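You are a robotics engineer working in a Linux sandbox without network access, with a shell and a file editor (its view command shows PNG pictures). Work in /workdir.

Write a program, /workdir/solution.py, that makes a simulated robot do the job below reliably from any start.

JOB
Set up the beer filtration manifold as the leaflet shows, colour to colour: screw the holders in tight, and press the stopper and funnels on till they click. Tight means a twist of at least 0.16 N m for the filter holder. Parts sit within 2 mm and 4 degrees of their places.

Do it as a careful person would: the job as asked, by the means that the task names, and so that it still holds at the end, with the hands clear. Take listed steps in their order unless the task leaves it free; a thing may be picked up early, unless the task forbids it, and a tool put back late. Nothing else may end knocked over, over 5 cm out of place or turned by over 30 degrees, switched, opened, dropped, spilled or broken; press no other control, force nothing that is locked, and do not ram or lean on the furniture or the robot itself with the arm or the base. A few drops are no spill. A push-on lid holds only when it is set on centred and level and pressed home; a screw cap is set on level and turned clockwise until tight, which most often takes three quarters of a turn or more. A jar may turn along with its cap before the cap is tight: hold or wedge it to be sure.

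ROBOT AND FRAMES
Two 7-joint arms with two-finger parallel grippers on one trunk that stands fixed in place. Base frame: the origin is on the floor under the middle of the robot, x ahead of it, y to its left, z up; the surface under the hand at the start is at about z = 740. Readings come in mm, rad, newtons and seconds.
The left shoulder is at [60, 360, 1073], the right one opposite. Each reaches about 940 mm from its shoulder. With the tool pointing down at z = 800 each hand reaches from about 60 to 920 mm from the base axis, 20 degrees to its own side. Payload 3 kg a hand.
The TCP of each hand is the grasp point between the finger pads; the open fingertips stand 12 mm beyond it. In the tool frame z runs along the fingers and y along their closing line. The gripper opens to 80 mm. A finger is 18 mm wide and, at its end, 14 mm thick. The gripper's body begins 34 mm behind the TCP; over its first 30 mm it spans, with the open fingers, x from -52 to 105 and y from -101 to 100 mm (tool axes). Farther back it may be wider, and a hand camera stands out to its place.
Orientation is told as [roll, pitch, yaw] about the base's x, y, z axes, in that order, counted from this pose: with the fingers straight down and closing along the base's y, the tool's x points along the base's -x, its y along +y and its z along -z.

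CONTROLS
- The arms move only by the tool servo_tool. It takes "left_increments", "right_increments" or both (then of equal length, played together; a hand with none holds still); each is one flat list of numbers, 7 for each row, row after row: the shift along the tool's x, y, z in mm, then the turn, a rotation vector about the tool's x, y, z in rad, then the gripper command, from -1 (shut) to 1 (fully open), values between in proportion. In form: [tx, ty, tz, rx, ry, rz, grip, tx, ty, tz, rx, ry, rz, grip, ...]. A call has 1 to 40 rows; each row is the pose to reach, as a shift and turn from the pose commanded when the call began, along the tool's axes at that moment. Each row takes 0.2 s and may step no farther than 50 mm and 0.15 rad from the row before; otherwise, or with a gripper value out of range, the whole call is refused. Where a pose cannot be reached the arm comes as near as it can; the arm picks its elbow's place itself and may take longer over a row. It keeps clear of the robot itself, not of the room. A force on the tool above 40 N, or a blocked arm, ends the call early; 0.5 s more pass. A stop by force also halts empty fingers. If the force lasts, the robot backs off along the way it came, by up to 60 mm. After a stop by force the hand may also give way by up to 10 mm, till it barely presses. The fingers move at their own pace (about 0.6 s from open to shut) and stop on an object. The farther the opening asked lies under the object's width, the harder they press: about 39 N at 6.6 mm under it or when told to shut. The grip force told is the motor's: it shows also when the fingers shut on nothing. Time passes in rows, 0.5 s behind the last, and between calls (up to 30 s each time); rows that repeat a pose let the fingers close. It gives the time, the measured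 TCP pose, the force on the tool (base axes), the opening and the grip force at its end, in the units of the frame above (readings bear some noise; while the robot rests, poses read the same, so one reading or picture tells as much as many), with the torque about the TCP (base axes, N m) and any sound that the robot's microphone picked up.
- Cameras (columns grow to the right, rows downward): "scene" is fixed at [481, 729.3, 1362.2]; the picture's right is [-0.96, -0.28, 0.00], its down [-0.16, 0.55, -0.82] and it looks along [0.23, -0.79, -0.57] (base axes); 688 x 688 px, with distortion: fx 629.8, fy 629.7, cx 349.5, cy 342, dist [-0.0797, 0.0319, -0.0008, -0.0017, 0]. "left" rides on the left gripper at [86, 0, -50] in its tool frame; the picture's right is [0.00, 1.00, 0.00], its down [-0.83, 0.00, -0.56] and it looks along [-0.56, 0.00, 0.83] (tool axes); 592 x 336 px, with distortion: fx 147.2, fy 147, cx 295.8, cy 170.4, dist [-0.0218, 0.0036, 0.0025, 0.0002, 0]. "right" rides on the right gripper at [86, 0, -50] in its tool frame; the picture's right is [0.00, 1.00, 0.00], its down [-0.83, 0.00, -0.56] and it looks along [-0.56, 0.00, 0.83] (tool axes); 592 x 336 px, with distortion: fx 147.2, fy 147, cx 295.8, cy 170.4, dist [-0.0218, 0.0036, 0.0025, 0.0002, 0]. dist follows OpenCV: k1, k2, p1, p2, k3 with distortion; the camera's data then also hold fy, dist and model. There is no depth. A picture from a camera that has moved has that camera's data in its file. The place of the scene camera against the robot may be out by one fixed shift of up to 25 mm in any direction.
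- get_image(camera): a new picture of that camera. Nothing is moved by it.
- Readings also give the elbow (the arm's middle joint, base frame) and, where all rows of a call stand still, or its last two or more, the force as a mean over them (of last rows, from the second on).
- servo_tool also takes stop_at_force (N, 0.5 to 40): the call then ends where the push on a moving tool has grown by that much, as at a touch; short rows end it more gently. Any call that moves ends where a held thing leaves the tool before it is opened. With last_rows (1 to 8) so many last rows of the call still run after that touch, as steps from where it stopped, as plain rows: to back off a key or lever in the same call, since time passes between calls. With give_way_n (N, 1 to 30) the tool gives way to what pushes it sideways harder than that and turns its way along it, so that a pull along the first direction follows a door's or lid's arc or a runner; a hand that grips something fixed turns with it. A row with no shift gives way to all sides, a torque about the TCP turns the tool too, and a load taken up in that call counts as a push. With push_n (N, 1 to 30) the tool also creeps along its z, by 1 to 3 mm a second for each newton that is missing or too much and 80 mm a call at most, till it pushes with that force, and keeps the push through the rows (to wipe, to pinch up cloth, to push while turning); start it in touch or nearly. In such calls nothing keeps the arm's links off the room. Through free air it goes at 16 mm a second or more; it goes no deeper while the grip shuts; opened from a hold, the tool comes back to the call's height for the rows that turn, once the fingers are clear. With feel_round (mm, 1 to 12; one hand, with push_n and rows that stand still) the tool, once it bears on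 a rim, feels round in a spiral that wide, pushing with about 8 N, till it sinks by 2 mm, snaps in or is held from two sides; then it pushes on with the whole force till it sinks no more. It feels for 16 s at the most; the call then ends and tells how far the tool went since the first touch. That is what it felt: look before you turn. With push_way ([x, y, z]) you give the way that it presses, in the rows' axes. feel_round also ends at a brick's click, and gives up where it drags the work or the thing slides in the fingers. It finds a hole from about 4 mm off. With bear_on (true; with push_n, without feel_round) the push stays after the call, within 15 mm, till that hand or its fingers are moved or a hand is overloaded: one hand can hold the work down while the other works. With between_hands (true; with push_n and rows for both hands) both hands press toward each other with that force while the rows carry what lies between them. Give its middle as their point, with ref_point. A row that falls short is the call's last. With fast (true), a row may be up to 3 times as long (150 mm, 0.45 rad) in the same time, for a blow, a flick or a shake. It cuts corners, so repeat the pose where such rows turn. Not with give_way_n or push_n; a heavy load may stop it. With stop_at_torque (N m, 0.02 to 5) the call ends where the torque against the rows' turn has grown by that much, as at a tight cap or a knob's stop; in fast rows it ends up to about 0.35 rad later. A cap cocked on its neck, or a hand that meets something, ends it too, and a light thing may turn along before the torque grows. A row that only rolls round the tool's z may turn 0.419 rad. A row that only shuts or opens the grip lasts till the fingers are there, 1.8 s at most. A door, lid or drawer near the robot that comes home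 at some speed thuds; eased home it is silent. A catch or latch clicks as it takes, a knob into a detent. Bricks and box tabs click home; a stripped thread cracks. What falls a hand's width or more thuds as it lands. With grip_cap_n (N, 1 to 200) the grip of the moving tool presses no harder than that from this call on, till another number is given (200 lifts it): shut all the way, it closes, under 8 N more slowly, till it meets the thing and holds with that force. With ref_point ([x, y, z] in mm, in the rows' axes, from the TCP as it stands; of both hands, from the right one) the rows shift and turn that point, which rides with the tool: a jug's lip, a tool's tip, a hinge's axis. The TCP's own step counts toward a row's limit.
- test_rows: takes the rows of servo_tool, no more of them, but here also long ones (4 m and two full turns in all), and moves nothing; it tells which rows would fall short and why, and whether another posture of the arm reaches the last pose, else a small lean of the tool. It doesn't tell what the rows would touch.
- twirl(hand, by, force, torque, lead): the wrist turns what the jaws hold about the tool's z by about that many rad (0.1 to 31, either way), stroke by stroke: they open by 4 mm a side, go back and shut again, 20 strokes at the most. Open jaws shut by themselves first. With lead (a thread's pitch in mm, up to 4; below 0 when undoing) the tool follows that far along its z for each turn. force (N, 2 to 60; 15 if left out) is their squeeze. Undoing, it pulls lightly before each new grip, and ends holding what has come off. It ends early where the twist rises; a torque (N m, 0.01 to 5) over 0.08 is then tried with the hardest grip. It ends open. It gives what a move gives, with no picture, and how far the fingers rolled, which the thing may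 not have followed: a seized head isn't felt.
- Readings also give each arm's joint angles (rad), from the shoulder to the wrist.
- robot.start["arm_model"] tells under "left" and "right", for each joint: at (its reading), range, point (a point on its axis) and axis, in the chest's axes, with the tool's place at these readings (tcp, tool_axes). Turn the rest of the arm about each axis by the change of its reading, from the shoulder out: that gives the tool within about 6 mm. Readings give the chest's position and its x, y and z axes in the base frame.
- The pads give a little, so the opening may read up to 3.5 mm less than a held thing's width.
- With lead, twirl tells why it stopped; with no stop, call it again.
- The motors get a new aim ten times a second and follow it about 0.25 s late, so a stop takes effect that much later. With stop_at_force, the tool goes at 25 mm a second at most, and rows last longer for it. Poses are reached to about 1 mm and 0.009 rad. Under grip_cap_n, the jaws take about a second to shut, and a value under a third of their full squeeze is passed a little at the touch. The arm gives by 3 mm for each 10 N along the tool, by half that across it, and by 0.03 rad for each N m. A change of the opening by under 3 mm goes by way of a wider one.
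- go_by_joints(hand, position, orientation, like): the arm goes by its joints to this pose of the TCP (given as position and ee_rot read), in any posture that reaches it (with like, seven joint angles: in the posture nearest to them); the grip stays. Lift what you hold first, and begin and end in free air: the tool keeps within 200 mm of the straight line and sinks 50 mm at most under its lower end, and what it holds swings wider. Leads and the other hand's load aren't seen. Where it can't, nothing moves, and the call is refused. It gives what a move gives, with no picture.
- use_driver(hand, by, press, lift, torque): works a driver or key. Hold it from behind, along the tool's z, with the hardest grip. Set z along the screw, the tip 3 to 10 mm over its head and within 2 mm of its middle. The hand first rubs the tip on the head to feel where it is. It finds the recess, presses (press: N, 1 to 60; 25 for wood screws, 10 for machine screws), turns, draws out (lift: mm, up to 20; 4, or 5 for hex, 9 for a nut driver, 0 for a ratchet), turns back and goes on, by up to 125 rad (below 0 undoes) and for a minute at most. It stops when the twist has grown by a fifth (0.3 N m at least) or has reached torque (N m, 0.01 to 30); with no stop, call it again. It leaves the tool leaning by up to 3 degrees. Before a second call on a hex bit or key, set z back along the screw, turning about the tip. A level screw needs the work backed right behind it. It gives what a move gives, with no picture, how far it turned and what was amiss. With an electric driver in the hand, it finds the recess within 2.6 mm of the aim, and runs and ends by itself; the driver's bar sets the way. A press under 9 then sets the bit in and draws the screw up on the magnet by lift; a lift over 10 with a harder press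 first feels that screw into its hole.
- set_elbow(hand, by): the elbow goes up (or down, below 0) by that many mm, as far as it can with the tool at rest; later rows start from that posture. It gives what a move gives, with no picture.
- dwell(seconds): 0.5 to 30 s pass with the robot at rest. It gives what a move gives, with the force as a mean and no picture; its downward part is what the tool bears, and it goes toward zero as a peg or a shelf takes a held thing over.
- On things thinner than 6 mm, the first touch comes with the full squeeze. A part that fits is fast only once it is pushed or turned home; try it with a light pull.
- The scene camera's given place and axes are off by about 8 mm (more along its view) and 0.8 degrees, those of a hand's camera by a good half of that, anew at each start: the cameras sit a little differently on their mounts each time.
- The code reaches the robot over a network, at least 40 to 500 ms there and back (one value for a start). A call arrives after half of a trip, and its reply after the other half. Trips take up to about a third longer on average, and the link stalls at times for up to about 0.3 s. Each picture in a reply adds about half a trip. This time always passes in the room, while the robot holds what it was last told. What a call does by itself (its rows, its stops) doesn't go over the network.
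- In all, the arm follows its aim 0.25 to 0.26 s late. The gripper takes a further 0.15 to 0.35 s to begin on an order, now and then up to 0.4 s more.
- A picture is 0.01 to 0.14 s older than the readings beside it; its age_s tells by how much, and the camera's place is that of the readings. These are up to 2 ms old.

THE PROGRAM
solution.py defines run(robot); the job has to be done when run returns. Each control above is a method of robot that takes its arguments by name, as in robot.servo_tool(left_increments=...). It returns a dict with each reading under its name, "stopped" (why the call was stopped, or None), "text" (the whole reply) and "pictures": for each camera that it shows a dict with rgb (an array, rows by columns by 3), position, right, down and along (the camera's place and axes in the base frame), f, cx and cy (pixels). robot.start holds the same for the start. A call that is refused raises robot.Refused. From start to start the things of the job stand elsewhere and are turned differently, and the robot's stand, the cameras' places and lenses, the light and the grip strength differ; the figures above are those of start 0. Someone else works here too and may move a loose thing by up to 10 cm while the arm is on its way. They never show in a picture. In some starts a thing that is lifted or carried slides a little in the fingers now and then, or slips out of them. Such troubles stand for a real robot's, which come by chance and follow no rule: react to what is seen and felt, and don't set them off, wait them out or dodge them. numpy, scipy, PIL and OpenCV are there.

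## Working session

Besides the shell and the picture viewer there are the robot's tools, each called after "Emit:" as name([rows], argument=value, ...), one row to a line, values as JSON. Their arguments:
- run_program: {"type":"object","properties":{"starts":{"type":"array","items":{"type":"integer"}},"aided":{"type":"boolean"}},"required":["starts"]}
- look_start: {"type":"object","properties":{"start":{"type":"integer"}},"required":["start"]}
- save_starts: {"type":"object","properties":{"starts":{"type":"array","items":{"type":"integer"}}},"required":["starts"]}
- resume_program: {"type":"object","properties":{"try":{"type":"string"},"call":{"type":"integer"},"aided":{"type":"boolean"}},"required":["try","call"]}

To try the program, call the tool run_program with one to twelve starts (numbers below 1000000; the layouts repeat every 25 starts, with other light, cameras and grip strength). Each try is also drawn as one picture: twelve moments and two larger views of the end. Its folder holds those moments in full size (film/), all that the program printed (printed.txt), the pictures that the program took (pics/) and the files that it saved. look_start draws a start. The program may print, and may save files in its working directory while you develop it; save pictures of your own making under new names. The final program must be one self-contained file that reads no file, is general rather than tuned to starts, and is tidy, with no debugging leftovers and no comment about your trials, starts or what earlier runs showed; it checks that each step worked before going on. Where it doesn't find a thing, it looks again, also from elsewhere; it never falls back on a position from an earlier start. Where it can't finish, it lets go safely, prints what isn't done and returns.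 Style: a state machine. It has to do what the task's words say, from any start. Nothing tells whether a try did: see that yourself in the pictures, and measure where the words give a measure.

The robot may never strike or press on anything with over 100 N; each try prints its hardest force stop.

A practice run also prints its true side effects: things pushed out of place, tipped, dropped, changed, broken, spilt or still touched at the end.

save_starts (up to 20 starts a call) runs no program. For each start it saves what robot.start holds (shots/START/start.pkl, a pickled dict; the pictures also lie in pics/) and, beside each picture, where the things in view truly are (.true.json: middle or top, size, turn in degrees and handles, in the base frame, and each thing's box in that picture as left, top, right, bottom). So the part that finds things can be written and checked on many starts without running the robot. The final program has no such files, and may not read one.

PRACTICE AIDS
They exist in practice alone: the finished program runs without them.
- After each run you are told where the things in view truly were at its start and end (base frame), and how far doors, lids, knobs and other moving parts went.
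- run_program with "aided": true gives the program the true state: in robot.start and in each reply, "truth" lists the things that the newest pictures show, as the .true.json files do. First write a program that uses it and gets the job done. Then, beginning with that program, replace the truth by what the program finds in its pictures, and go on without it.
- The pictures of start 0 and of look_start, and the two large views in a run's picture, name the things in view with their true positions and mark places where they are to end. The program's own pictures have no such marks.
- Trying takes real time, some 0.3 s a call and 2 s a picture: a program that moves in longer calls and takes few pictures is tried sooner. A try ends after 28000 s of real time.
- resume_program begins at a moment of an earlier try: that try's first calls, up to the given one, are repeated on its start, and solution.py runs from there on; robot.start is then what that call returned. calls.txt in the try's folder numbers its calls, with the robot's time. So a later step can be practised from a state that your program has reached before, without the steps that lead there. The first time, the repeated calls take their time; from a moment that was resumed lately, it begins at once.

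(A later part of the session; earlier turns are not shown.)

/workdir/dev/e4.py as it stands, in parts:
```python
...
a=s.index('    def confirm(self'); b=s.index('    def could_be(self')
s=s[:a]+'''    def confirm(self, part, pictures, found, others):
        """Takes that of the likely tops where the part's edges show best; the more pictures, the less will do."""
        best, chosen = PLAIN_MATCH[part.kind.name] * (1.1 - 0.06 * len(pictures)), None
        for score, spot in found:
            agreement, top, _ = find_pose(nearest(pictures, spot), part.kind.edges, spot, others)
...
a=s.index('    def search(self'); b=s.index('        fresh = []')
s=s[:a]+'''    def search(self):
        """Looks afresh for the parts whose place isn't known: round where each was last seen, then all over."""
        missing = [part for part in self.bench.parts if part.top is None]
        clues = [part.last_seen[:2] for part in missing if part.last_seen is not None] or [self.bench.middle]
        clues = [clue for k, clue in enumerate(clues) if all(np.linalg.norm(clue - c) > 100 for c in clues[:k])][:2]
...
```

View /workdir/runs/041_start409/film.png

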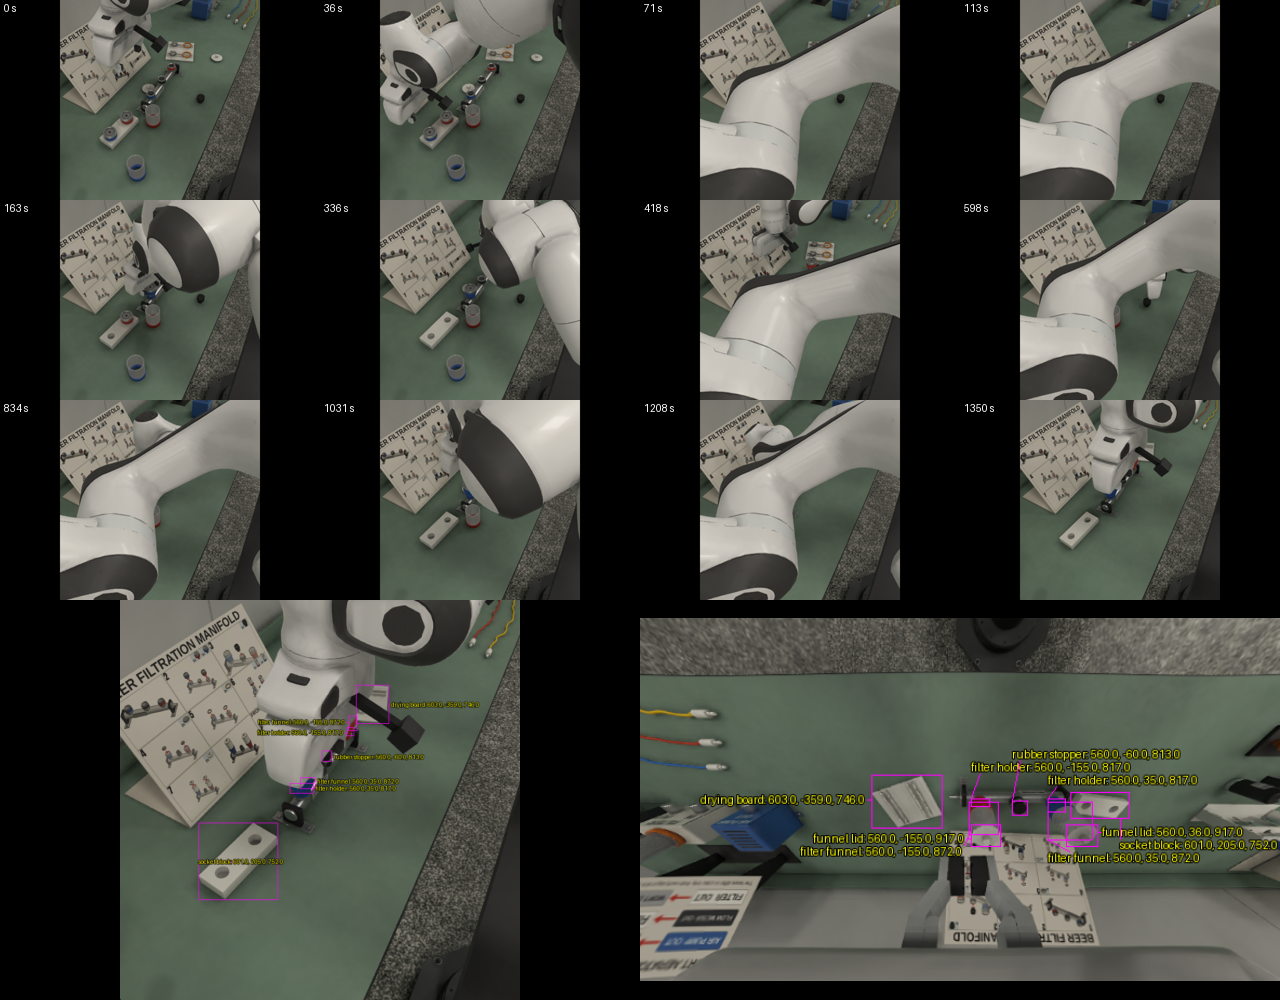

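Emit:
run_program(starts=[417,419,420,422,423,404])

```text
start 417: the program ran to its end; ended at 939 s after 425 calls; force stops 0; side effects: none; picture: runs/042_start417/film.png
truly, at the start (base frame, mm): sintered disc middle [601.0, -168.0, 757.0], turned -113.0 degrees; gasket ring middle [537.0, -140.0, 755.0], turned -113.0 degrees; funnel lid middle [707.0, 50.0, 752.0], turned -90.0 degrees; sintered disc middle [568.0, -245.0, 757.0], turned -113.0 degrees; gasket ring middle [504.0, -217.0, 755.0], turned -113.0 degrees; funnel lid middle [608.0, 86.0, 752.0], turned -151.0 degrees; filter holder middle [599.0, 371.0, 769.0], turned -128.0 degrees; filter funnel middle [447.0, 330.0, 779.0], turned -155.0 degrees; filter holder middle [543.0, 300.0, 769.0], turned -128.0 degrees; filter funnel middle [481.0, 86.0, 779.0], turned 57.0 degrees; rubber stopper middle [762.0, 268.0, 755.0], turned 137.0 degrees; socket block middle [571.0, 335.0, 752.0], turned -128.0 degrees; drying board middle [553.0, -192.0, 746.0], turned -113.0 degrees; manifold leaflet middle [918.0, -68.0, 873.0], turned -85.0 degrees; air filter middle [515.0, 645.0, 769.0], turned -90.0 degrees; stirrer motor middle [630.0, 670.0, 778.0], turned -90.0 degrees
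truly, at the end (base frame, mm): funnel lid middle [660.0, 135.0, 917.0], turned -90.0 degrees; funnel lid middle [660.0, -55.0, 917.0], turned -169.0 degrees; filter holder middle [660.0, 135.0, 817.0], turned -128.0 degrees; filter funnel middle [660.0, 135.0, 872.0], turned -164.0 degrees; filter holder middle [660.0, -55.0, 817.0], turned -139.0 degrees; filter funnel middle [660.0, -55.0, 872.0], turned 57.0 degrees; rubber stopper middle [660.0, 40.0, 813.0], turned 119.0 degrees; drying board middle [553.0, -192.0, 746.0], turned -113.0 degrees; socket block middle [571.0, 335.0, 752.0], turned -128.0 degrees
The manifold is set up.

start 419: the program ran to its end; ended at 985 s after 417 calls; force stops 0; side effects: none; picture: runs/042_start419/film.png
truly, at the start (base frame, mm): sintered disc middle [551.0, -199.0, 757.0], turned -82.0 degrees; gasket ring middle [482.0, -208.0, 755.0], turned -82.0 degrees; funnel lid middle [424.0, 4.0, 752.0], turned 141.0 degrees; sintered disc middle [562.0, -282.0, 757.0], turned -82.0 degrees; gasket ring middle [493.0, -291.0, 755.0], turned -82.0 degrees; funnel lid middle [676.0, 52.0, 752.0], turned 99.0 degrees; filter holder middle [612.0, 428.0, 769.0], turned -98.0 degrees; filter funnel middle [568.0, 55.0, 779.0], turned -111.0 degrees; filter holder middle [599.0, 339.0, 769.0], turned -98.0 degrees; filter funnel middle [413.0, 291.0, 779.0], turned -149.0 degrees; rubber stopper middle [486.0, 487.0, 755.0], turned -88.0 degrees; socket block middle [605.0, 384.0, 752.0], turned -98.0 degrees; drying board middle [522.0, -245.0, 746.0], turned -82.0 degrees; air filter middle [465.0, 695.0, 769.0], turned -90.0 degrees; manifold leaflet middle [877.0, 24.0, 873.0], turned -86.0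 degrees; stirrer motor middle [580.0, 720.0, 778.0], turned -90.0 degrees
truly, at the end (base frame, mm): funnel lid middle [610.0, 184.0, 917.0], turned 150.0 degrees; funnel lid middle [610.0, -6.0, 917.0], turned 81.0 degrees; filter holder middle [610.0, 185.0, 817.0], turned -100.0 degrees; filter funnel middle [610.0, 185.0, 872.0], turned -111.0 degrees; filter holder middle [610.0, -5.0, 817.0], turned -111.0 degrees; filter funnel middle [610.0, -5.0, 872.0], turned -157.0 degrees; rubber stopper middle [610.0, 90.0, 813.0], turned -88.0 degrees; drying board middle [522.0, -245.0, 746.0], turned -82.0 degrees; socket block middle [605.0, 384.0, 752.0], turned -98.0 degrees
The manifold is set up.

start 420: the program ran to its end; ended at 1216 s after 502 calls; force stops 0; side effects: none; picture: runs/042_start420/film.png
truly, at the start (base frame, mm): sintered disc middle [690.0, -193.0, 757.0], turned -56.0 degrees; gasket ring middle [633.0, -232.0, 755.0], turned -56.0 degrees; funnel lid middle [498.0, -75.0, 752.0], turned -5.0 degrees; sintered disc middle [738.0, -262.0, 757.0], turned -56.0 degrees; gasket ring middle [680.0, -301.0, 755.0], turned -56.0 degrees; funnel lid middle [421.0, -318.0, 752.0], turned 32.0 degrees; filter holder middle [560.0, 318.0, 769.0], turned -97.0 degrees; filter funnel middle [427.0, 319.0, 779.0], turned -40.0 degrees; filter holder middle [548.0, 229.0, 769.0], turned -97.0 degrees; filter funnel middle [667.0, -30.0, 779.0], turned 6.0 degrees; rubber stopper middle [666.0, 262.0, 755.0], turned 132.0 degrees; socket block middle [554.0, 274.0, 752.0], turned -97.0 degrees; drying board middle [685.0, -247.0, 746.0], turned -56.0 degrees
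truly, at the end (base frame, mm): sintered disc middle [611.0, -105.0, 841.0], turned -56.0 degrees; gasket ring middle [610.0, -106.0, 843.0], turned 125.0 degrees; funnel lid middle [610.0, -106.0, 917.0], turned -14.0 degrees; sintered disc middle [610.0, 85.0, 841.0], turned -38.0 degrees; gasket ring middle [610.0, 85.0, 843.0], turned -38.0 degrees; funnel lid middle [610.0, 85.0, 917.0], turned 50.0 degrees; filter holder middle [610.0, 85.0, 817.0], turned -100.0 degrees; filter funnel middle [610.0, 85.0, 872.0], turned -49.0 degrees; filter holder middle [610.0, -105.0, 817.0], turned -98.0 degrees; filter funnel middle [610.0, -105.0, 872.0], turned 16.0 degrees; rubber stopper middle [610.0, -10.0, 813.0], turned 123.0 degrees; socket block middle [554.0, 274.0, 752.0], turned -97.0 degrees; drying board middle [685.0, -247.0, 746.0], turned -56.0 degrees
carry: the right arm was stopped: stopped in row 10 (right hand): the held thing left the tool; the commanded pose is now the measured one
The manifold is set up.

start 422: the program ran to its end; ended at 1159 s after 522 calls; force stops 0; side effects: none; picture: runs/042_start422/film.png
truly, at the start (base frame, mm): sintered disc middle [597.0, -219.0, 757.0], turned -100.0 degrees; gasket ring middle [528.0, -207.0, 755.0], turned -100.0 degrees; funnel lid middle [463.0, 183.0, 752.0], turned -161.0 degrees; sintered disc middle [582.0, -302.0, 757.0], turned -100.0 degrees; gasket ring middle [513.0, -289.0, 755.0], turned -100.0 degrees; funnel lid middle [631.0, 3.0, 752.0], turned -62.0 degrees; filter holder middle [537.0, 460.0, 769.0], turned -56.0 degrees; filter funnel middle [417.0, 381.0, 779.0], turned 120.0 degrees; filter holder middle [587.0, 386.0, 769.0], turned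 -56.0 degrees; filter funnel middle [447.0, 44.0, 779.0], turned -156.0 degrees; rubber stopper middle [672.0, 141.0, 755.0], turned -12.0 degrees; socket block middle [562.0, 423.0, 752.0], turned -56.0 degrees; drying board middle [555.0, -254.0, 746.0], turned -100.0 degrees; manifold leaflet middle [840.0, -27.0, 873.0], turned -82.0 degrees
truly, at the end (base frame, mm): funnel lid middle [560.0, 185.0, 917.0], turned -164.0 degrees; funnel lid middle [560.0, -5.0, 917.0], turned -34.0 degrees; filter holder middle [560.0, 185.0, 817.0], turned -72.0 degrees; filter funnel middle [560.0, 185.0, 872.0], turned 111.0 degrees; filter holder middle [560.0, -5.0, 817.0], turned -70.0 degrees; filter funnel middle [560.0, -5.0, 872.0], turned -126.0 degrees; rubber stopper middle [560.0, 90.0, 813.0], turned -29.0 degrees; drying board middle [555.0, -254.0, 746.0], turned -100.0 degrees; socket block middle [562.0, 423.0, 752.0], turned -56.0 degrees
lift: the disc didn't come up
carry: the left arm was stopped: stopped in row 9 (left hand): the held thing left the tool; the commanded pose is now the measured one
The manifold is set up.

start 423: the program ran to its end; ended at 1034 s after 385 calls; force stops 0; side effects: none; picture: runs/042_start423/film.png
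truly, at the start (base frame, mm): sintered disc middle [557.0, -301.0, 757.0], turned -63.0 degrees; gasket ring middle [494.0, -333.0, 755.0], turned -63.0 degrees; funnel lid middle [335.0, -56.0, 752.0], turned -126.0 degrees; sintered disc middle [595.0, -376.0, 757.0], turned -63.0 degrees; gasket ring middle [532.0, -407.0, 755.0], turned -63.0 degrees; funnel lid middle [366.0, -241.0, 752.0], turned -11.0 degrees; filter holder middle [686.0, 225.0, 769.0], turned -116.0 degrees; filter funnel middle [391.0, 48.0, 779.0], turned 155.0 degrees; filter holder middle [647.0, 144.0, 769.0], turned -116.0 degrees; filter funnel middle [359.0, 217.0, 779.0], turned 0.0 degrees; rubber stopper middle [519.0, 325.0, 755.0], turned -135.0 degrees; socket block middle [666.0, 185.0, 752.0], turned -116.0 degrees; drying board middle [544.0, -354.0, 746.0], turned -63.0 degrees; manifold leaflet middle [809.0, -141.0, 873.0], turned -78.0 degrees; sparger tube middle [635.0, 595.0, 829.0], turned -90.0 degrees; stirrer motor middle [530.0, 570.0, 778.0], turned -90.0 degrees
truly, at the end (base frame, mm): sintered disc middle [560.0, -155.0, 841.0], turned -81.0 degrees; funnel lid middle [561.0, -155.0, 917.0], turned -142.0 degrees; gasket ring middle [560.0, -155.0, 843.0], turned -54.0 degrees; funnel lid middle [560.0, 35.0, 917.0], turned -2.0 degrees; filter holder middle [560.0, 35.0, 817.0], turned -121.0 degrees; filter funnel middle [560.0, 35.0, 872.0], turned 155.0 degrees; filter holder middle [560.0, -155.0, 817.0], turned -126.0 degrees; filter funnel middle [560.0, -155.0, 872.0], turned -8.0 degrees; rubber stopper middle [560.0, -60.0, 813.0], turned -153.0 degrees; drying board middle [544.0, -354.0, 746.0], turned -63.0 degrees; socket block middle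 [666.0, 185.0, 752.0], turned -116.0 degrees
aim: the red funnel isn't where it was
The manifold is set up.

start 404: the program ran to its end; ended at 911 s after 362 calls; force stops 0; side effects: none; picture: runs/042_start404/film.png
truly, at the start (base frame, mm): sintered disc middle [715.0, -195.0, 757.0], turned -82.0 degrees; gasket ring middle [646.0, -205.0, 755.0], turned -82.0 degrees; funnel lid middle [522.0, -104.0, 752.0], turned 71.0 degrees; sintered disc middle [727.0, -279.0, 757.0], turned -82.0 degrees; gasket ring middle [658.0, -288.0, 755.0], turned -82.0 degrees; funnel lid middle [406.0, -165.0, 752.0], turned -112.0 degrees; filter holder middle [559.0, 302.0, 769.0], turned -122.0 degrees; filter funnel middle [673.0, 127.0, 779.0], turned -4.0 degrees; filter holder middle [511.0, 226.0, 769.0], turned -122.0 degrees; filter funnel middle [476.0, 12.0, 779.0], turned 7.0 degrees; rubber stopper middle [444.0, -62.0, 755.0], turned -104.0 degrees; socket block middle [535.0, 264.0, 752.0], turned -122.0 degrees; drying board middle [687.0, -242.0, 746.0], turned -82.0 degrees; manifold leaflet middle [891.0, 130.0, 873.0], turned -81.0 degrees
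truly, at the end (base frame, mm): sintered disc middle [610.0, -5.0, 841.0], turned -74.0 degrees; gasket ring middle [610.0, -5.0, 843.0], turned -73.0 degrees; funnel lid middle [610.0, -5.0, 917.0], turned 71.0 degrees; funnel lid middle [610.0, 185.0, 917.0], turned -112.0 degrees; filter holder middle [610.0, 185.0, 817.0], turned -123.0 degrees; filter funnel middle [610.0, 185.0, 872.0], turned -3.0 degrees; filter holder middle [610.0, -5.0, 817.0], turned -125.0 degrees; filter funnel middle [610.0, -5.0, 872.0], turned 7.0 degrees; rubber stopper middle [610.0, 90.0, 813.0], turned -113.0 degrees; socket block middle [535.0, 264.0, 752.0], turned -122.0 degrees; drying board middle [687.0, -242.0, 746.0], turned -82.0 degrees
The manifold is set up.
```

```bash
cd /workdir; ls runs/042_start420 runs/042_start420/film; python - <<'EOF'
import cv2,glob,numpy as np
ims=[]
for f in sorted(glob.glob('runs/04[12]_start*/film.png')):
    im=cv2.imread(f)[610:990,640:1280]
    cv2.putText(im,f.split('/')[1],(5,30),0,0.8,(0,0,255),2); ims.append(im)
cv2.imwrite('dev/a.png',np.vstack([np.hstack(ims[k:k+3]) for k in range(0,12,3)]))
EOF
```

```text
runs/042_start420:
calls.txt
film
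film.png
pics
printed.txt
solution.py

runs/042_start420/film:
00_0s.png
01_40s.png
02_64s.png
03_100s.png
04_154s.png
05_218s.png
06_338s.png
07_534s.png
08_736s.png
09_955s.png
10_1062s.png
11_1216s.png
```

View /workdir/dev/a.png

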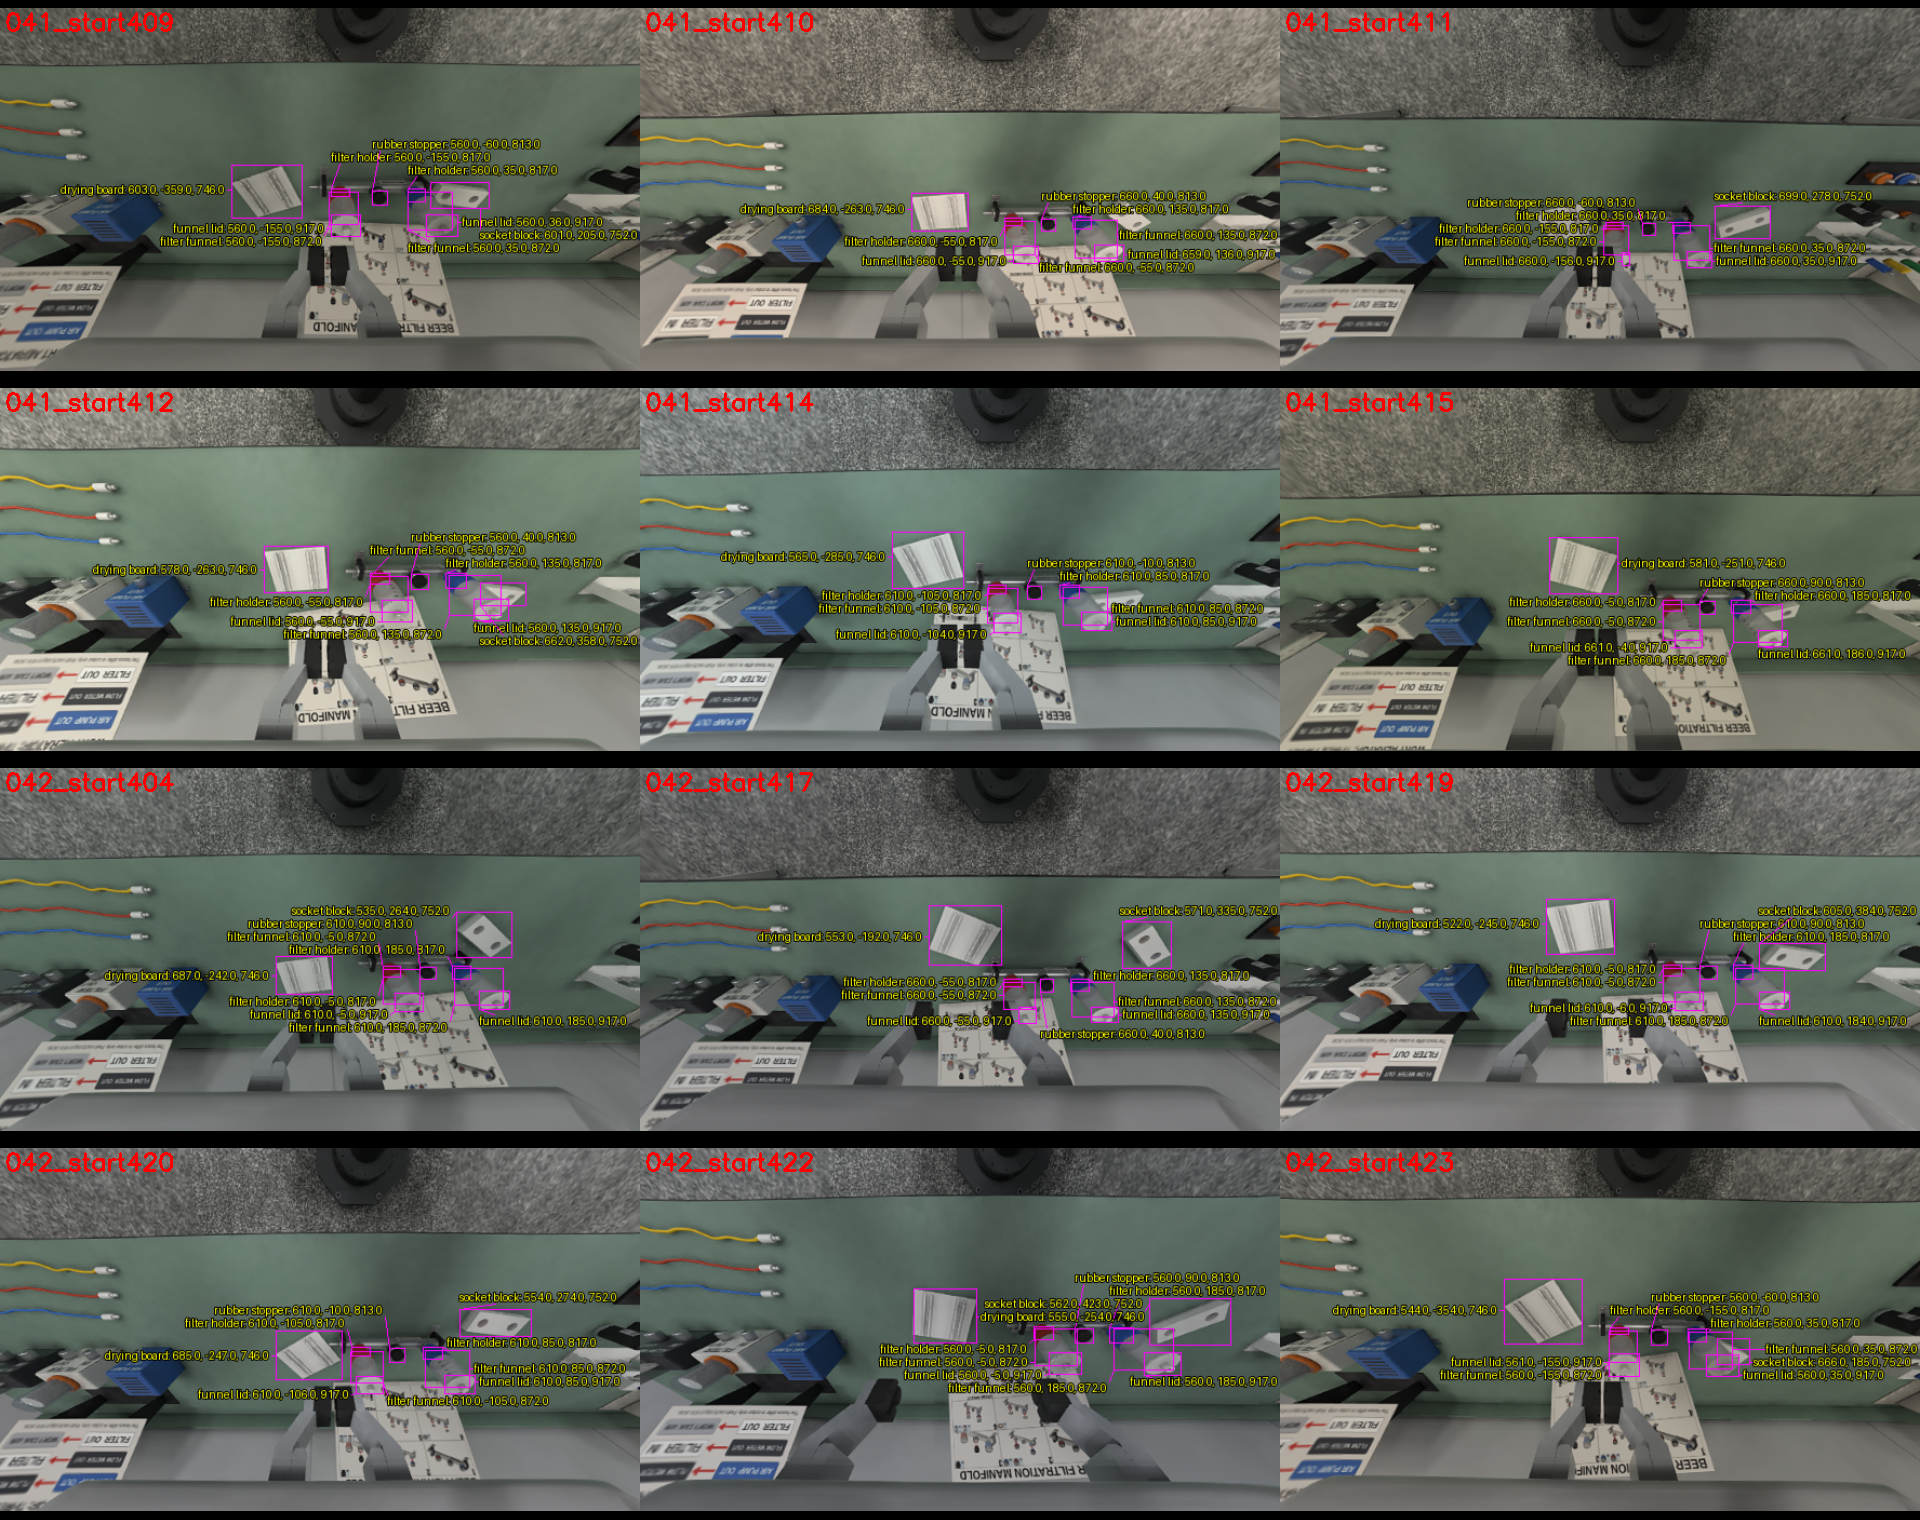

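Emit:
run_program(starts=[500,501,502,503,505,506,507])

```text
start 500: the program ran to its end; ended at 1064 s after 428 calls; force stops 0; side effects: none; picture: runs/043_start500/film.png
truly, at the start (base frame, mm): sintered disc middle [748.0, -336.0, 757.0], turned -89.0 degrees; gasket ring middle [678.0, -338.0, 755.0], turned -89.0 degrees; funnel lid middle [615.0, -72.0, 752.0], turned -107.0 degrees; sintered disc middle [749.0, -420.0, 757.0], turned -89.0 degrees; gasket ring middle [679.0, -422.0, 755.0], turned -89.0 degrees; funnel lid middle [519.0, -6.0, 752.0], turned 151.0 degrees; filter holder middle [717.0, 335.0, 769.0], turned -95.0 degrees; filter funnel middle [865.0, 295.0, 779.0], turned -142.0 degrees; filter holder middle [709.0, 245.0, 769.0], turned -95.0 degrees; filter funnel middle [599.0, 115.0, 779.0], turned 15.0 degrees; rubber stopper middle [513.0, -175.0, 755.0], turned 64.0 degrees; drying board middle [713.0, -379.0, 746.0], turned -89.0 degrees; socket block middle [713.0, 290.0, 752.0], turned -95.0 degrees
truly, at the end (base frame, mm): funnel lid middle [710.0, -155.0, 917.0], turned -110.0 degrees; funnel lid middle [710.0, 35.0, 917.0], turned 160.0 degrees; filter holder middle [710.0, 35.0, 817.0], turned -95.0 degrees; filter funnel middle [710.0, 35.0, 872.0], turned -151.0 degrees; filter holder middle [710.0, -155.0, 817.0], turned -106.0 degrees; filter funnel middle [710.0, -155.0, 872.0], turned 6.0 degrees; rubber stopper middle [710.0, -60.0, 813.0], turned 64.0 degrees; socket block middle [713.0, 290.0, 752.0], turned -95.0 degrees
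carry: the right arm was stopped: stopped in row 9 (right hand): the held thing left the tool; the commanded pose is now the measured one
The manifold is set up.

start 501: the program ran to its end; ended at 981 s after 407 calls; force stops 0; side effects: none; picture: runs/043_start501/film.png
truly, at the start (base frame, mm): sintered disc middle [452.0, -185.0, 757.0], turned -88.0 degrees; gasket ring middle [382.0, -187.0, 755.0], turned -88.0 degrees; funnel lid middle [275.0, 22.0, 752.0], turned 62.0 degrees; sintered disc middle [455.0, -268.0, 757.0], turned -88.0 degrees; gasket ring middle [385.0, -271.0, 755.0], turned -88.0 degrees; funnel lid middle [293.0, -172.0, 752.0], turned 18.0 degrees; filter holder middle [471.0, 382.0, 769.0], turned -68.0 degrees; filter funnel middle [396.0, 147.0, 779.0], turned 144.0 degrees; filter holder middle [505.0, 298.0, 769.0], turned -68.0 degrees; filter funnel middle [378.0, 276.0, 779.0], turned -27.0 degrees; rubber stopper middle [411.0, -79.0, 755.0], turned -127.0 degrees; socket block middle [488.0, 340.0, 752.0], turned -68.0 degrees; manifold leaflet middle [769.0, 154.0, 873.0], turned -84.0 degrees; drying board middle [418.0, -228.0, 746.0], turned -88.0 degrees; sparger tube middle [585.0, 695.0, 829.0], turned -90.0 degrees; stirrer motor middle [480.0, 670.0, 778.0], turned -90.0 degrees
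truly, at the end (base frame, mm): funnel lid middle [509.0, -55.0, 917.0], turned 71.0 degrees; funnel lid middle [510.0, 134.0, 917.0], turned 27.0 degrees; filter holder middle [510.0, 135.0, 817.0], turned -64.0 degrees; filter funnel middle [510.0, 135.0, 872.0], turned 153.0 degrees; filter holder middle [510.0, -55.0, 817.0], turned -77.0 degrees; filter funnel middle [510.0, -55.0, 872.0], turned -35.0 degrees; rubber stopper middle [510.0, 40.0, 813.0], turned -127.0 degrees; drying board middle [418.0, -228.0, 746.0], turned -88.0 degrees; socket block middle [488.0, 340.0, 752.0], turned -68.0 degrees; manifold leaflet middle [769.0, 154.0, 873.0], turned -84.0 degrees
The manifold is set up.

start 502: the program ran to its end; ended at 1172 s after 464 calls; force stops 0; side effects: none; picture: runs/043_start502/film.png
truly, at the start (base frame, mm): sintered disc middle [830.0, -245.0, 757.0], turned -121.0 degrees; gasket ring middle [770.0, -209.0, 755.0], turned -121.0 degrees; funnel lid middle [600.0, 114.0, 752.0], turned -101.0 degrees; sintered disc middle [786.0, -317.0, 757.0], turned -121.0 degrees; gasket ring middle [726.0, -280.0, 755.0], turned -121.0 degrees; funnel lid middle [514.0, -241.0, 752.0], turned -65.0 degrees; filter holder middle [673.0, 408.0, 769.0], turned -69.0 degrees; filter funnel middle [496.0, 3.0, 779.0], turned 57.0 degrees; filter holder middle [705.0, 324.0, 769.0], turned -69.0 degrees; filter funnel middle [752.0, -3.0, 779.0], turned -54.0 degrees; rubber stopper middle [444.0, 81.0, 755.0], turned 97.0 degrees; drying board middle [778.0, -263.0, 746.0], turned -121.0 degrees; socket block middle [689.0, 366.0, 752.0], turned -69.0 degrees
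truly, at the end (base frame, mm): funnel lid middle [660.0, -54.0, 917.0], turned -104.0 degrees; funnel lid middle [660.0, 135.0, 917.0], turned -56.0 degrees; filter holder middle [660.0, 135.0, 817.0], turned -73.0 degrees; filter funnel middle [660.0, 135.0, 872.0], turned 66.0 degrees; filter holder middle [660.0, -55.0, 817.0], turned -82.0 degrees; filter funnel middle [660.0, -55.0, 872.0], turned -64.0 degrees; rubber stopper middle [660.0, 40.0, 813.0], turned 97.0 degrees
pick: the fingers missed the lid
inspect: the lid can't be made out
The manifold is set up.

start 503: the program ran to its end; ended at 1026 s after 463 calls; force stops 0; side effects: none; picture: runs/043_start503/film.png
truly, at the start (base frame, mm): sintered disc middle [738.0, -247.0, 757.0], turned -123.0 degrees; gasket ring middle [679.0, -209.0, 755.0], turned -123.0 degrees; funnel lid middle [313.0, -51.0, 752.0], turned 147.0 degrees; sintered disc middle [692.0, -318.0, 757.0], turned -123.0 degrees; gasket ring middle [633.0, -280.0, 755.0], turned -123.0 degrees; funnel lid middle [464.0, -264.0, 752.0], turned -163.0 degrees; filter holder middle [662.0, 343.0, 769.0], turned -106.0 degrees; filter funnel middle [459.0, 360.0, 779.0], turned 19.0 degrees; filter holder middle [637.0, 257.0, 769.0], turned -106.0 degrees; filter funnel middle [623.0, -52.0, 779.0], turned -55.0 degrees; rubber stopper middle [668.0, 151.0, 755.0], turned -21.0 degrees; socket block middle [650.0, 300.0, 752.0], turned -106.0 degrees; drying board middle [685.0, -264.0, 746.0], turned -123.0 degrees; manifold leaflet middle [855.0, 104.0, 873.0], turned -89.0 degrees
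truly, at the end (base frame, mm): funnel lid middle [559.0, -55.0, 917.0], turned 138.0 degrees; sintered disc middle [560.0, 135.0, 841.0], turned -107.0 degrees; gasket ring middle [560.0, 135.0, 843.0], turned -105.0 degrees; funnel lid middle [559.0, 135.0, 917.0], turned -154.0 degrees; filter holder middle [560.0, 135.0, 817.0], turned -111.0 degrees; filter funnel middle [560.0, 135.0, 872.0], turned 9.0 degrees; filter holder middle [560.0, -55.0, 817.0], turned -106.0 degrees; filter funnel middle [560.0, -55.0, 872.0], turned -55.0 degrees; rubber stopper middle [560.0, 40.0, 813.0], turned -21.0 degrees; socket block middle [650.0, 300.0, 752.0], turned -106.0 degrees; drying board middle [685.0, -264.0, 746.0], turned -123.0 degrees
carry: the right arm was stopped: stopped in row 10 (right hand): the held thing left the tool; the commanded pose is now the measured one
pick: the lid has gone
The manifold is set up.

start 505: the program ran to its end; ended at 995 s after 454 calls; force stops 0; side effects: none; picture: runs/043_start505/film.png
truly, at the start (base frame, mm): sintered disc middle [714.0, -211.0, 757.0], turned -81.0 degrees; gasket ring middle [645.0, -223.0, 755.0], turned -81.0 degrees; funnel lid middle [468.0, -163.0, 752.0], turned 121.0 degrees; sintered disc middle [727.0, -294.0, 757.0], turned -81.0 degrees; gasket ring middle [658.0, -305.0, 755.0], turned -81.0 degrees; funnel lid middle [521.0, -289.0, 752.0], turned -25.0 degrees; filter holder middle [549.0, 390.0, 769.0], turned -84.0 degrees; filter funnel middle [566.0, 28.0, 779.0], turned -155.0 degrees; filter holder middle [557.0, 300.0, 769.0], turned -84.0 degrees; filter funnel middle [721.0, 4.0, 779.0], turned -161.0 degrees; rubber stopper middle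 [406.0, 226.0, 755.0], turned -157.0 degrees; drying board middle [686.0, -258.0, 746.0], turned -81.0 degrees; socket block middle [553.0, 345.0, 752.0], turned -84.0 degrees; manifold leaflet middle [922.0, -30.0, 873.0], turned -90.0 degrees
truly, at the end (base frame, mm): sintered disc middle [610.0, -55.0, 841.0], turned -72.0 degrees; gasket ring middle [610.0, -54.0, 843.0], turned -71.0 degrees; funnel lid middle [610.0, -54.0, 917.0], turned 130.0 degrees; funnel lid middle [610.0, 135.0, 917.0], turned -7.0 degrees; filter holder middle [610.0, 135.0, 817.0], turned -90.0 degrees; filter funnel middle [610.0, 135.0, 872.0], turned -156.0 degrees; filter holder middle [610.0, -55.0, 817.0], turned -99.0 degrees; filter funnel middle [610.0, -55.0, 872.0], turned -160.0 degrees; rubber stopper middle [610.0, 40.0, 813.0], turned -148.0 degrees; socket block middle [553.0, 345.0, 752.0], turned -84.0 degrees; drying board middle [686.0, -258.0, 746.0], turned -81.0 degrees
The manifold is set up.

start 506: the program ran to its end; ended at 934 s after 422 calls; force stops 0; side effects: none; picture: runs/043_start506/film.png
truly, at the start (base frame, mm): sintered disc middle [506.0, -278.0, 757.0], turned -77.0 degrees; gasket ring middle [437.0, -294.0, 755.0], turned -77.0 degrees; funnel lid middle [448.0, -532.0, 752.0], turned -147.0 degrees; sintered disc middle [524.0, -360.0, 757.0], turned -77.0 degrees; gasket ring middle [456.0, -375.0, 755.0], turned -77.0 degrees; funnel lid middle [467.0, -97.0, 752.0], turned 159.0 degrees; filter holder middle [640.0, 203.0, 769.0], turned -106.0 degrees; filter funnel middle [348.0, 167.0, 779.0], turned -150.0 degrees; filter holder middle [615.0, 117.0, 769.0], turned -106.0 degrees; filter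 funnel middle [677.0, 306.0, 779.0], turned -78.0 degrees; rubber stopper middle [355.0, -18.0, 755.0], turned 145.0 degrees; drying board middle [481.0, -327.0, 746.0], turned -77.0 degrees; manifold leaflet middle [748.0, -177.0, 873.0], turned -78.0 degrees; socket block middle [627.0, 160.0, 752.0], turned -106.0 degrees
truly, at the end (base frame, mm): funnel lid middle [510.0, 34.0, 917.0], turned -120.0 degrees; funnel lid middle [510.0, -155.0, 917.0], turned 177.0 degrees; filter holder middle [510.0, 35.0, 817.0], turned -135.0 degrees; filter funnel middle [510.0, 35.0, 872.0], turned -150.0 degrees; filter holder middle [510.0, -155.0, 817.0], turned -114.0 degrees; filter funnel middle [510.0, -155.0, 872.0], turned -104.0 degrees; rubber stopper middle [510.0, -60.0, 813.0], turned 136.0 degrees; drying board middle [481.0, -327.0, 746.0], turned -77.0 degrees; socket block middle [627.0, 160.0, 752.0], turned -106.0 degrees; manifold leaflet middle [748.0, -177.0, 873.0], turned -78.0 degrees
The manifold is set up.

start 507: the program ran to its end; ended at 929 s after 405 calls; force stops 0; side effects: none; picture: runs/043_start507/film.png
truly, at the start (base frame, mm): sintered disc middle [627.0, -288.0, 757.0], turned -81.0 degrees; gasket ring middle [558.0, -299.0, 755.0], turned -81.0 degrees; funnel lid middle [507.0, -10.0, 752.0], turned 169.0 degrees; sintered disc middle [640.0, -371.0, 757.0], turned -81.0 degrees; gasket ring middle [571.0, -382.0, 755.0], turned -81.0 degrees; funnel lid middle [417.0, -377.0, 752.0], turned 38.0 degrees; filter holder middle [652.0, 292.0, 769.0], turned -70.0 degrees; filter funnel middle [398.0, 337.0, 779.0], turned 88.0 degrees; filter holder middle [683.0, 207.0, 769.0], turned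 -70.0 degrees; filter funnel middle [676.0, -24.0, 779.0], turned -104.0 degrees; rubber stopper middle [417.0, -78.0, 755.0], turned 138.0 degrees; socket block middle [667.0, 250.0, 752.0], turned -70.0 degrees; drying board middle [599.0, -335.0, 746.0], turned -81.0 degrees; sparger tube middle [685.0, 645.0, 829.0], turned -90.0 degrees; stirrer motor middle [580.0, 620.0, 778.0], turned -90.0 degrees; air filter middle [465.0, 595.0, 769.0], turned -90.0 degrees
truly, at the end (base frame, mm): sintered disc middle [610.0, -105.0, 841.0], turned -72.0 degrees; gasket ring middle [610.0, -105.0, 843.0], turned -72.0 degrees; funnel lid middle [609.0, -104.0, 917.0], turned 160.0 degrees; gasket ring middle [610.0, 85.0, 843.0], turned -63.0 degrees; funnel lid middle [610.0, 86.0, 917.0], turned 56.0 degrees; filter holder middle [610.0, 85.0, 817.0], turned -71.0 degrees; filter funnel middle [610.0, 85.0, 872.0], turned 80.0 degrees; filter holder middle [610.0, -105.0, 817.0], turned -75.0 degrees; filter funnel middle [610.0, -105.0, 872.0], turned -95.0 degrees; rubber stopper middle [610.0, -10.0, 813.0], turned 139.0 degrees; drying board middle [599.0, -335.0, 746.0], turned -81.0 degrees; socket block middle [667.0, 250.0, 752.0], turned -70.0 degrees
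The manifold is set up.
```

Emit:
run_program(starts=[508,513,516,518,521,524])

```text
start 508: the program ran to its end; ended at 1071 s after 465 calls; force stops 0; side effects: none; picture: runs/044_start508/film.png
truly, at the start (base frame, mm): sintered disc middle [649.0, -293.0, 757.0], turned -73.0 degrees; gasket ring middle [582.0, -313.0, 755.0], turned -73.0 degrees; funnel lid middle [655.0, -80.0, 752.0], turned -178.0 degrees; sintered disc middle [673.0, -374.0, 757.0], turned -73.0 degrees; gasket ring middle [605.0, -394.0, 755.0], turned -73.0 degrees; funnel lid middle [547.0, -76.0, 752.0], turned -81.0 degrees; filter holder middle [624.0, 323.0, 769.0], turned -59.0 degrees; filter funnel middle [478.0, 313.0, 779.0], turned -133.0 degrees; filter holder middle [670.0, 245.0, 769.0], turned -59.0 degrees; filter funnel middle [426.0, 189.0, 779.0], turned 35.0 degrees; rubber stopper middle [471.0, 14.0, 755.0], turned 156.0 degrees; drying board middle [627.0, -343.0, 746.0], turned -73.0 degrees; socket block middle [647.0, 284.0, 752.0], turned -59.0 degrees
truly, at the end (base frame, mm): gasket ring middle [610.0, -106.0, 843.0], turned -64.0 degrees; funnel lid middle [611.0, 86.0, 917.0], turned -160.0 degrees; funnel lid middle [611.0, -105.0, 917.0], turned -90.0 degrees; filter holder middle [610.0, 85.0, 817.0], turned -65.0 degrees; filter funnel middle [610.0, 85.0, 872.0], turned -142.0 degrees; filter holder middle [610.0, -105.0, 817.0], turned -61.0 degrees; filter funnel middle [610.0, -105.0, 872.0], turned 26.0 degrees; rubber stopper middle [610.0, -10.0, 813.0], turned 157.0 degrees; socket block middle [647.0, 284.0, 752.0], turned -60.0 degrees; drying board middle [627.0, -343.0, 746.0], turned -73.0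 degrees
The manifold is set up.

start 513: the program ran to its end; ended at 1025 s after 461 calls; force stops 0; side effects: none; picture: runs/044_start513/film.png
truly, at the start (base frame, mm): sintered disc middle [590.0, -310.0, 757.0], turned -109.0 degrees; gasket ring middle [523.0, -288.0, 755.0], turned -109.0 degrees; funnel lid middle [738.0, -88.0, 752.0], turned -124.0 degrees; sintered disc middle [563.0, -390.0, 757.0], turned -109.0 degrees; gasket ring middle [497.0, -367.0, 755.0], turned -109.0 degrees; funnel lid middle [574.0, -557.0, 752.0], turned 27.0 degrees; filter holder middle [640.0, 248.0, 769.0], turned -104.0 degrees; filter funnel middle [724.0, 48.0, 780.0], turned 76.0 degrees; filter holder middle [618.0, 160.0, 769.0], turned -104.0 degrees; filter funnel middle [610.0, -57.0, 779.0], turned -62.0 degrees; rubber stopper middle [604.0, -162.0, 755.0], turned -50.0 degrees; drying board middle [543.0, -339.0, 746.0], turned -109.0 degrees; socket block middle [629.0, 204.0, 752.0], turned -104.0 degrees
truly, at the end (base frame, mm): funnel lid middle [660.0, -205.0, 917.0], turned 101.0 degrees; sintered disc middle [660.0, -14.0, 841.0], turned -90.0 degrees; gasket ring middle [660.0, -14.0, 843.0], turned -89.0 degrees; funnel lid middle [659.0, -15.0, 917.0], turned 54.0 degrees; filter holder middle [660.0, -15.0, 817.0], turned -86.0 degrees; filter funnel middle [660.0, -15.0, 872.0], turned 66.0 degrees; filter holder middle [660.0, -205.0, 817.0], turned -104.0 degrees; filter funnel middle [660.0, -205.0, 872.0], turned -71.0 degrees; rubber stopper middle [660.0, -110.0, 813.0], turned -49.0 degrees; drying board middle [543.0, -339.0, 746.0], turned -109.0 degrees; socket block middle [629.0, 204.0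, 752.0], turned -104.0 degrees; air filter middle [515.0, 495.0, 769.0], turned -90.0 degrees
The manifold is set up.

start 516: the program ran to its end; ended at 1086 s after 451 calls; force stops 0; side effects: none; picture: runs/044_start516/film.png
truly, at the start (base frame, mm): sintered disc middle [643.0, -236.0, 757.0], turned -79.0 degrees; gasket ring middle [574.0, -250.0, 755.0], turned -79.0 degrees; funnel lid middle [386.0, 92.0, 752.0], turned 66.0 degrees; sintered disc middle [659.0, -319.0, 757.0], turned -79.0 degrees; gasket ring middle [590.0, -333.0, 755.0], turned -79.0 degrees; funnel lid middle [501.0, 105.0, 752.0], turned -137.0 degrees; filter holder middle [642.0, 332.0, 769.0], turned -77.0 degrees; filter funnel middle [360.0, 328.0, 779.0], turned 162.0 degrees; filter holder middle [661.0, 244.0, 769.0], turned -77.0 degrees; filter funnel middle [660.0, 62.0, 779.0], turned -169.0 degrees; rubber stopper middle [671.0, -55.0, 755.0], turned 102.0 degrees; drying board middle [617.0, -285.0, 746.0], turned -79.0 degrees; socket block middle [651.0, 288.0, 752.0], turned -77.0 degrees; manifold leaflet middle [840.0, 12.0, 873.0], turned -87.0 degrees
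truly, at the end (base frame, mm): funnel lid middle [560.0, 135.0, 917.0], turned 75.0 degrees; funnel lid middle [559.0, -55.0, 917.0], turned -137.0 degrees; filter holder middle [560.0, 135.0, 817.0], turned -92.0 degrees; filter funnel middle [560.0, 135.0, 872.0], turned 153.0 degrees; filter holder middle [560.0, -55.0, 817.0], turned -78.0 degrees; filter funnel middle [560.0, -55.0, 872.0], turned -179.0 degrees; rubber stopper middle [560.0, 40.0, 813.0], turned 83.0 degrees; drying board middle [617.0, -285.0, 746.0], turned -79.0 degrees; socket block middle [651.0, 288.0, 752.0], turned -77.0 degrees
The manifold is set up.

start 518: the program ran to its end; ended at 1002 s after 464 calls; force stops 0; side effects: none; picture: runs/044_start518/film.png
truly, at the start (base frame, mm): sintered disc middle [597.0, -309.0, 757.0], turned -115.0 degrees; gasket ring middle [534.0, -280.0, 755.0], turned -115.0 degrees; funnel lid middle [473.0, -20.0, 752.0], turned -179.0 degrees; sintered disc middle [562.0, -385.0, 757.0], turned -115.0 degrees; gasket ring middle [498.0, -356.0, 755.0], turned -115.0 degrees; funnel lid middle [434.0, -109.0, 752.0], turned -151.0 degrees; filter holder middle [638.0, 374.0, 769.0], turned -77.0 degrees; filter funnel middle [406.0, 229.0, 779.0], turned 20.0 degrees; filter holder middle [659.0, 286.0, 769.0], turned -77.0 degrees; filter funnel middle [705.0, 143.0, 779.0], turned -45.0 degrees; rubber stopper middle [529.0, 178.0, 755.0], turned -16.0 degrees; drying board middle [548.0, -332.0, 746.0], turned -115.0 degrees; socket block middle [648.0, 330.0, 752.0], turned -77.0 degrees; manifold leaflet middle [904.0, 32.0, 873.0], turned -88.0 degrees; sparger tube middle [685.0, 645.0, 829.0], turned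 -90.0 degrees
truly, at the end (base frame, mm): funnel lid middle [609.0, -106.0, 917.0], turned 172.0 degrees; funnel lid middle [610.0, 85.0, 917.0], turned -151.0 degrees; filter holder middle [610.0, 85.0, 817.0], turned -79.0 degrees; filter funnel middle [610.0, 85.0, 872.0], turned 21.0 degrees; filter holder middle [610.0, -105.0, 817.0], turned -70.0 degrees; filter funnel middle [610.0, -105.0, 872.0], turned -81.0 degrees; rubber stopper middle [610.0, -10.0, 813.0], turned -34.0 degrees; drying board middle [548.0, -332.0, 746.0], turned -115.0 degrees; socket block middle [648.0, 331.0, 752.0], turned -77.0 degrees
carry: the left arm was stopped: stopped in row 10 (left hand): the held thing left the tool; the commanded pose is now the measured one
The manifold is set up.

start 521: the program ran to its end; ended at 1035 s after 432 calls; force stops 0; side effects: none; picture: runs/044_start521/film.png
truly, at the start (base frame, mm): sintered disc middle [730.0, -257.0, 757.0], turned -112.0 degrees; gasket ring middle [665.0, -231.0, 755.0], turned -112.0 degrees; funnel lid middle [719.0, -50.0, 752.0], turned 39.0 degrees; sintered disc middle [698.0, -335.0, 757.0], turned -112.0 degrees; gasket ring middle [633.0, -309.0, 755.0], turned -112.0 degrees; funnel lid middle [487.0, -86.0, 752.0], turned 155.0 degrees; filter holder middle [573.0, 300.0, 769.0], turned -118.0 degrees; filter funnel middle [720.0, 325.0, 779.0], turned 94.0 degrees; filter holder middle [531.0, 220.0, 769.0], turned -118.0 degrees; filter funnel middle [469.0, 26.0, 779.0], turned 125.0 degrees; rubber stopper middle [716.0, 98.0, 755.0], turned -52.0 degrees; socket block middle [552.0, 260.0, 752.0], turned -118.0 degrees; drying board middle [681.0, -283.0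, 746.0], turned -112.0 degrees; manifold leaflet middle [908.0, 60.0, 873.0], turned -88.0 degrees; stirrer motor middle [580.0, 620.0, 778.0], turned -90.0 degrees; sparger tube middle [685.0, 645.0, 829.0], turned -90.0 degrees
truly, at the end (base frame, mm): gasket ring middle [610.0, -105.0, 843.0], turned -103.0 degrees; funnel lid middle [610.0, -104.0, 917.0], turned 47.0 degrees; funnel lid middle [609.0, 86.0, 917.0], turned 155.0 degrees; filter holder middle [610.0, 85.0, 817.0], turned -125.0 degrees; filter funnel middle [610.0, 85.0, 872.0], turned 84.0 degrees; filter holder middle [610.0, -105.0, 817.0], turned -120.0 degrees; filter funnel middle [610.0, -105.0, 872.0], turned 125.0 degrees; rubber stopper middle [610.0, -10.0, 813.0], turned -52.0 degrees; socket block middle [552.0, 260.0, 752.0], turned -118.0 degrees; drying board middle [681.0, -283.0, 746.0], turned -112.0 degrees
The manifold is set up.

start 524: the program ran to its end; ended at 1073 s after 465 calls; force stops 0; side effects: none; picture: runs/044_start524/film.png
truly, at the start (base frame, mm): sintered disc middle [540.0, -329.0, 757.0], turned -97.0 degrees; gasket ring middle [471.0, -320.0, 755.0], turned -97.0 degrees; funnel lid middle [749.0, -356.0, 752.0], turned -175.0 degrees; sintered disc middle [529.0, -413.0, 757.0], turned -97.0 degrees; gasket ring middle [460.0, -404.0, 755.0], turned -97.0 degrees; funnel lid middle [360.0, -293.0, 752.0], turned -80.0 degrees; filter holder middle [668.0, 204.0, 769.0], turned -86.0 degrees; filter funnel middle [366.0, 114.0, 779.0], turned -162.0 degrees; filter holder middle [673.0, 114.0, 769.0], turned -86.0 degrees; filter funnel middle [393.0, 0.0, 779.0], turned -104.0 degrees; rubber stopper middle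 [633.0, -104.0, 755.0], turned 87.0 degrees; drying board middle [500.0, -367.0, 746.0], turned -97.0 degrees; socket block middle [671.0, 159.0, 752.0], turned -86.0 degrees; manifold leaflet middle [866.0, -26.0, 873.0], turned -91.0 degrees
truly, at the end (base frame, mm): funnel lid middle [559.0, -16.0, 917.0], turned -155.0 degrees; funnel lid middle [560.0, -204.0, 917.0], turned -81.0 degrees; filter holder middle [560.0, -15.0, 817.0], turned -88.0 degrees; filter funnel middle [560.0, -15.0, 872.0], turned -161.0 degrees; filter holder middle [560.0, -205.0, 817.0], turned -98.0 degrees; filter funnel middle [560.0, -205.0, 872.0], turned -130.0 degrees; rubber stopper middle [560.0, -110.0, 813.0], turned 87.0 degrees; drying board middle [500.0, -367.0, 746.0], turned -97.0 degrees; socket block middle [671.0, 159.0, 752.0], turned -86.0 degrees; air filter middle [415.0, 495.0, 769.0], turned -90.0 degrees
carry: the right arm was stopped: stopped in row 16 (right hand): the held thing left the tool; the commanded pose is now the measured one
The manifold is set up.
```

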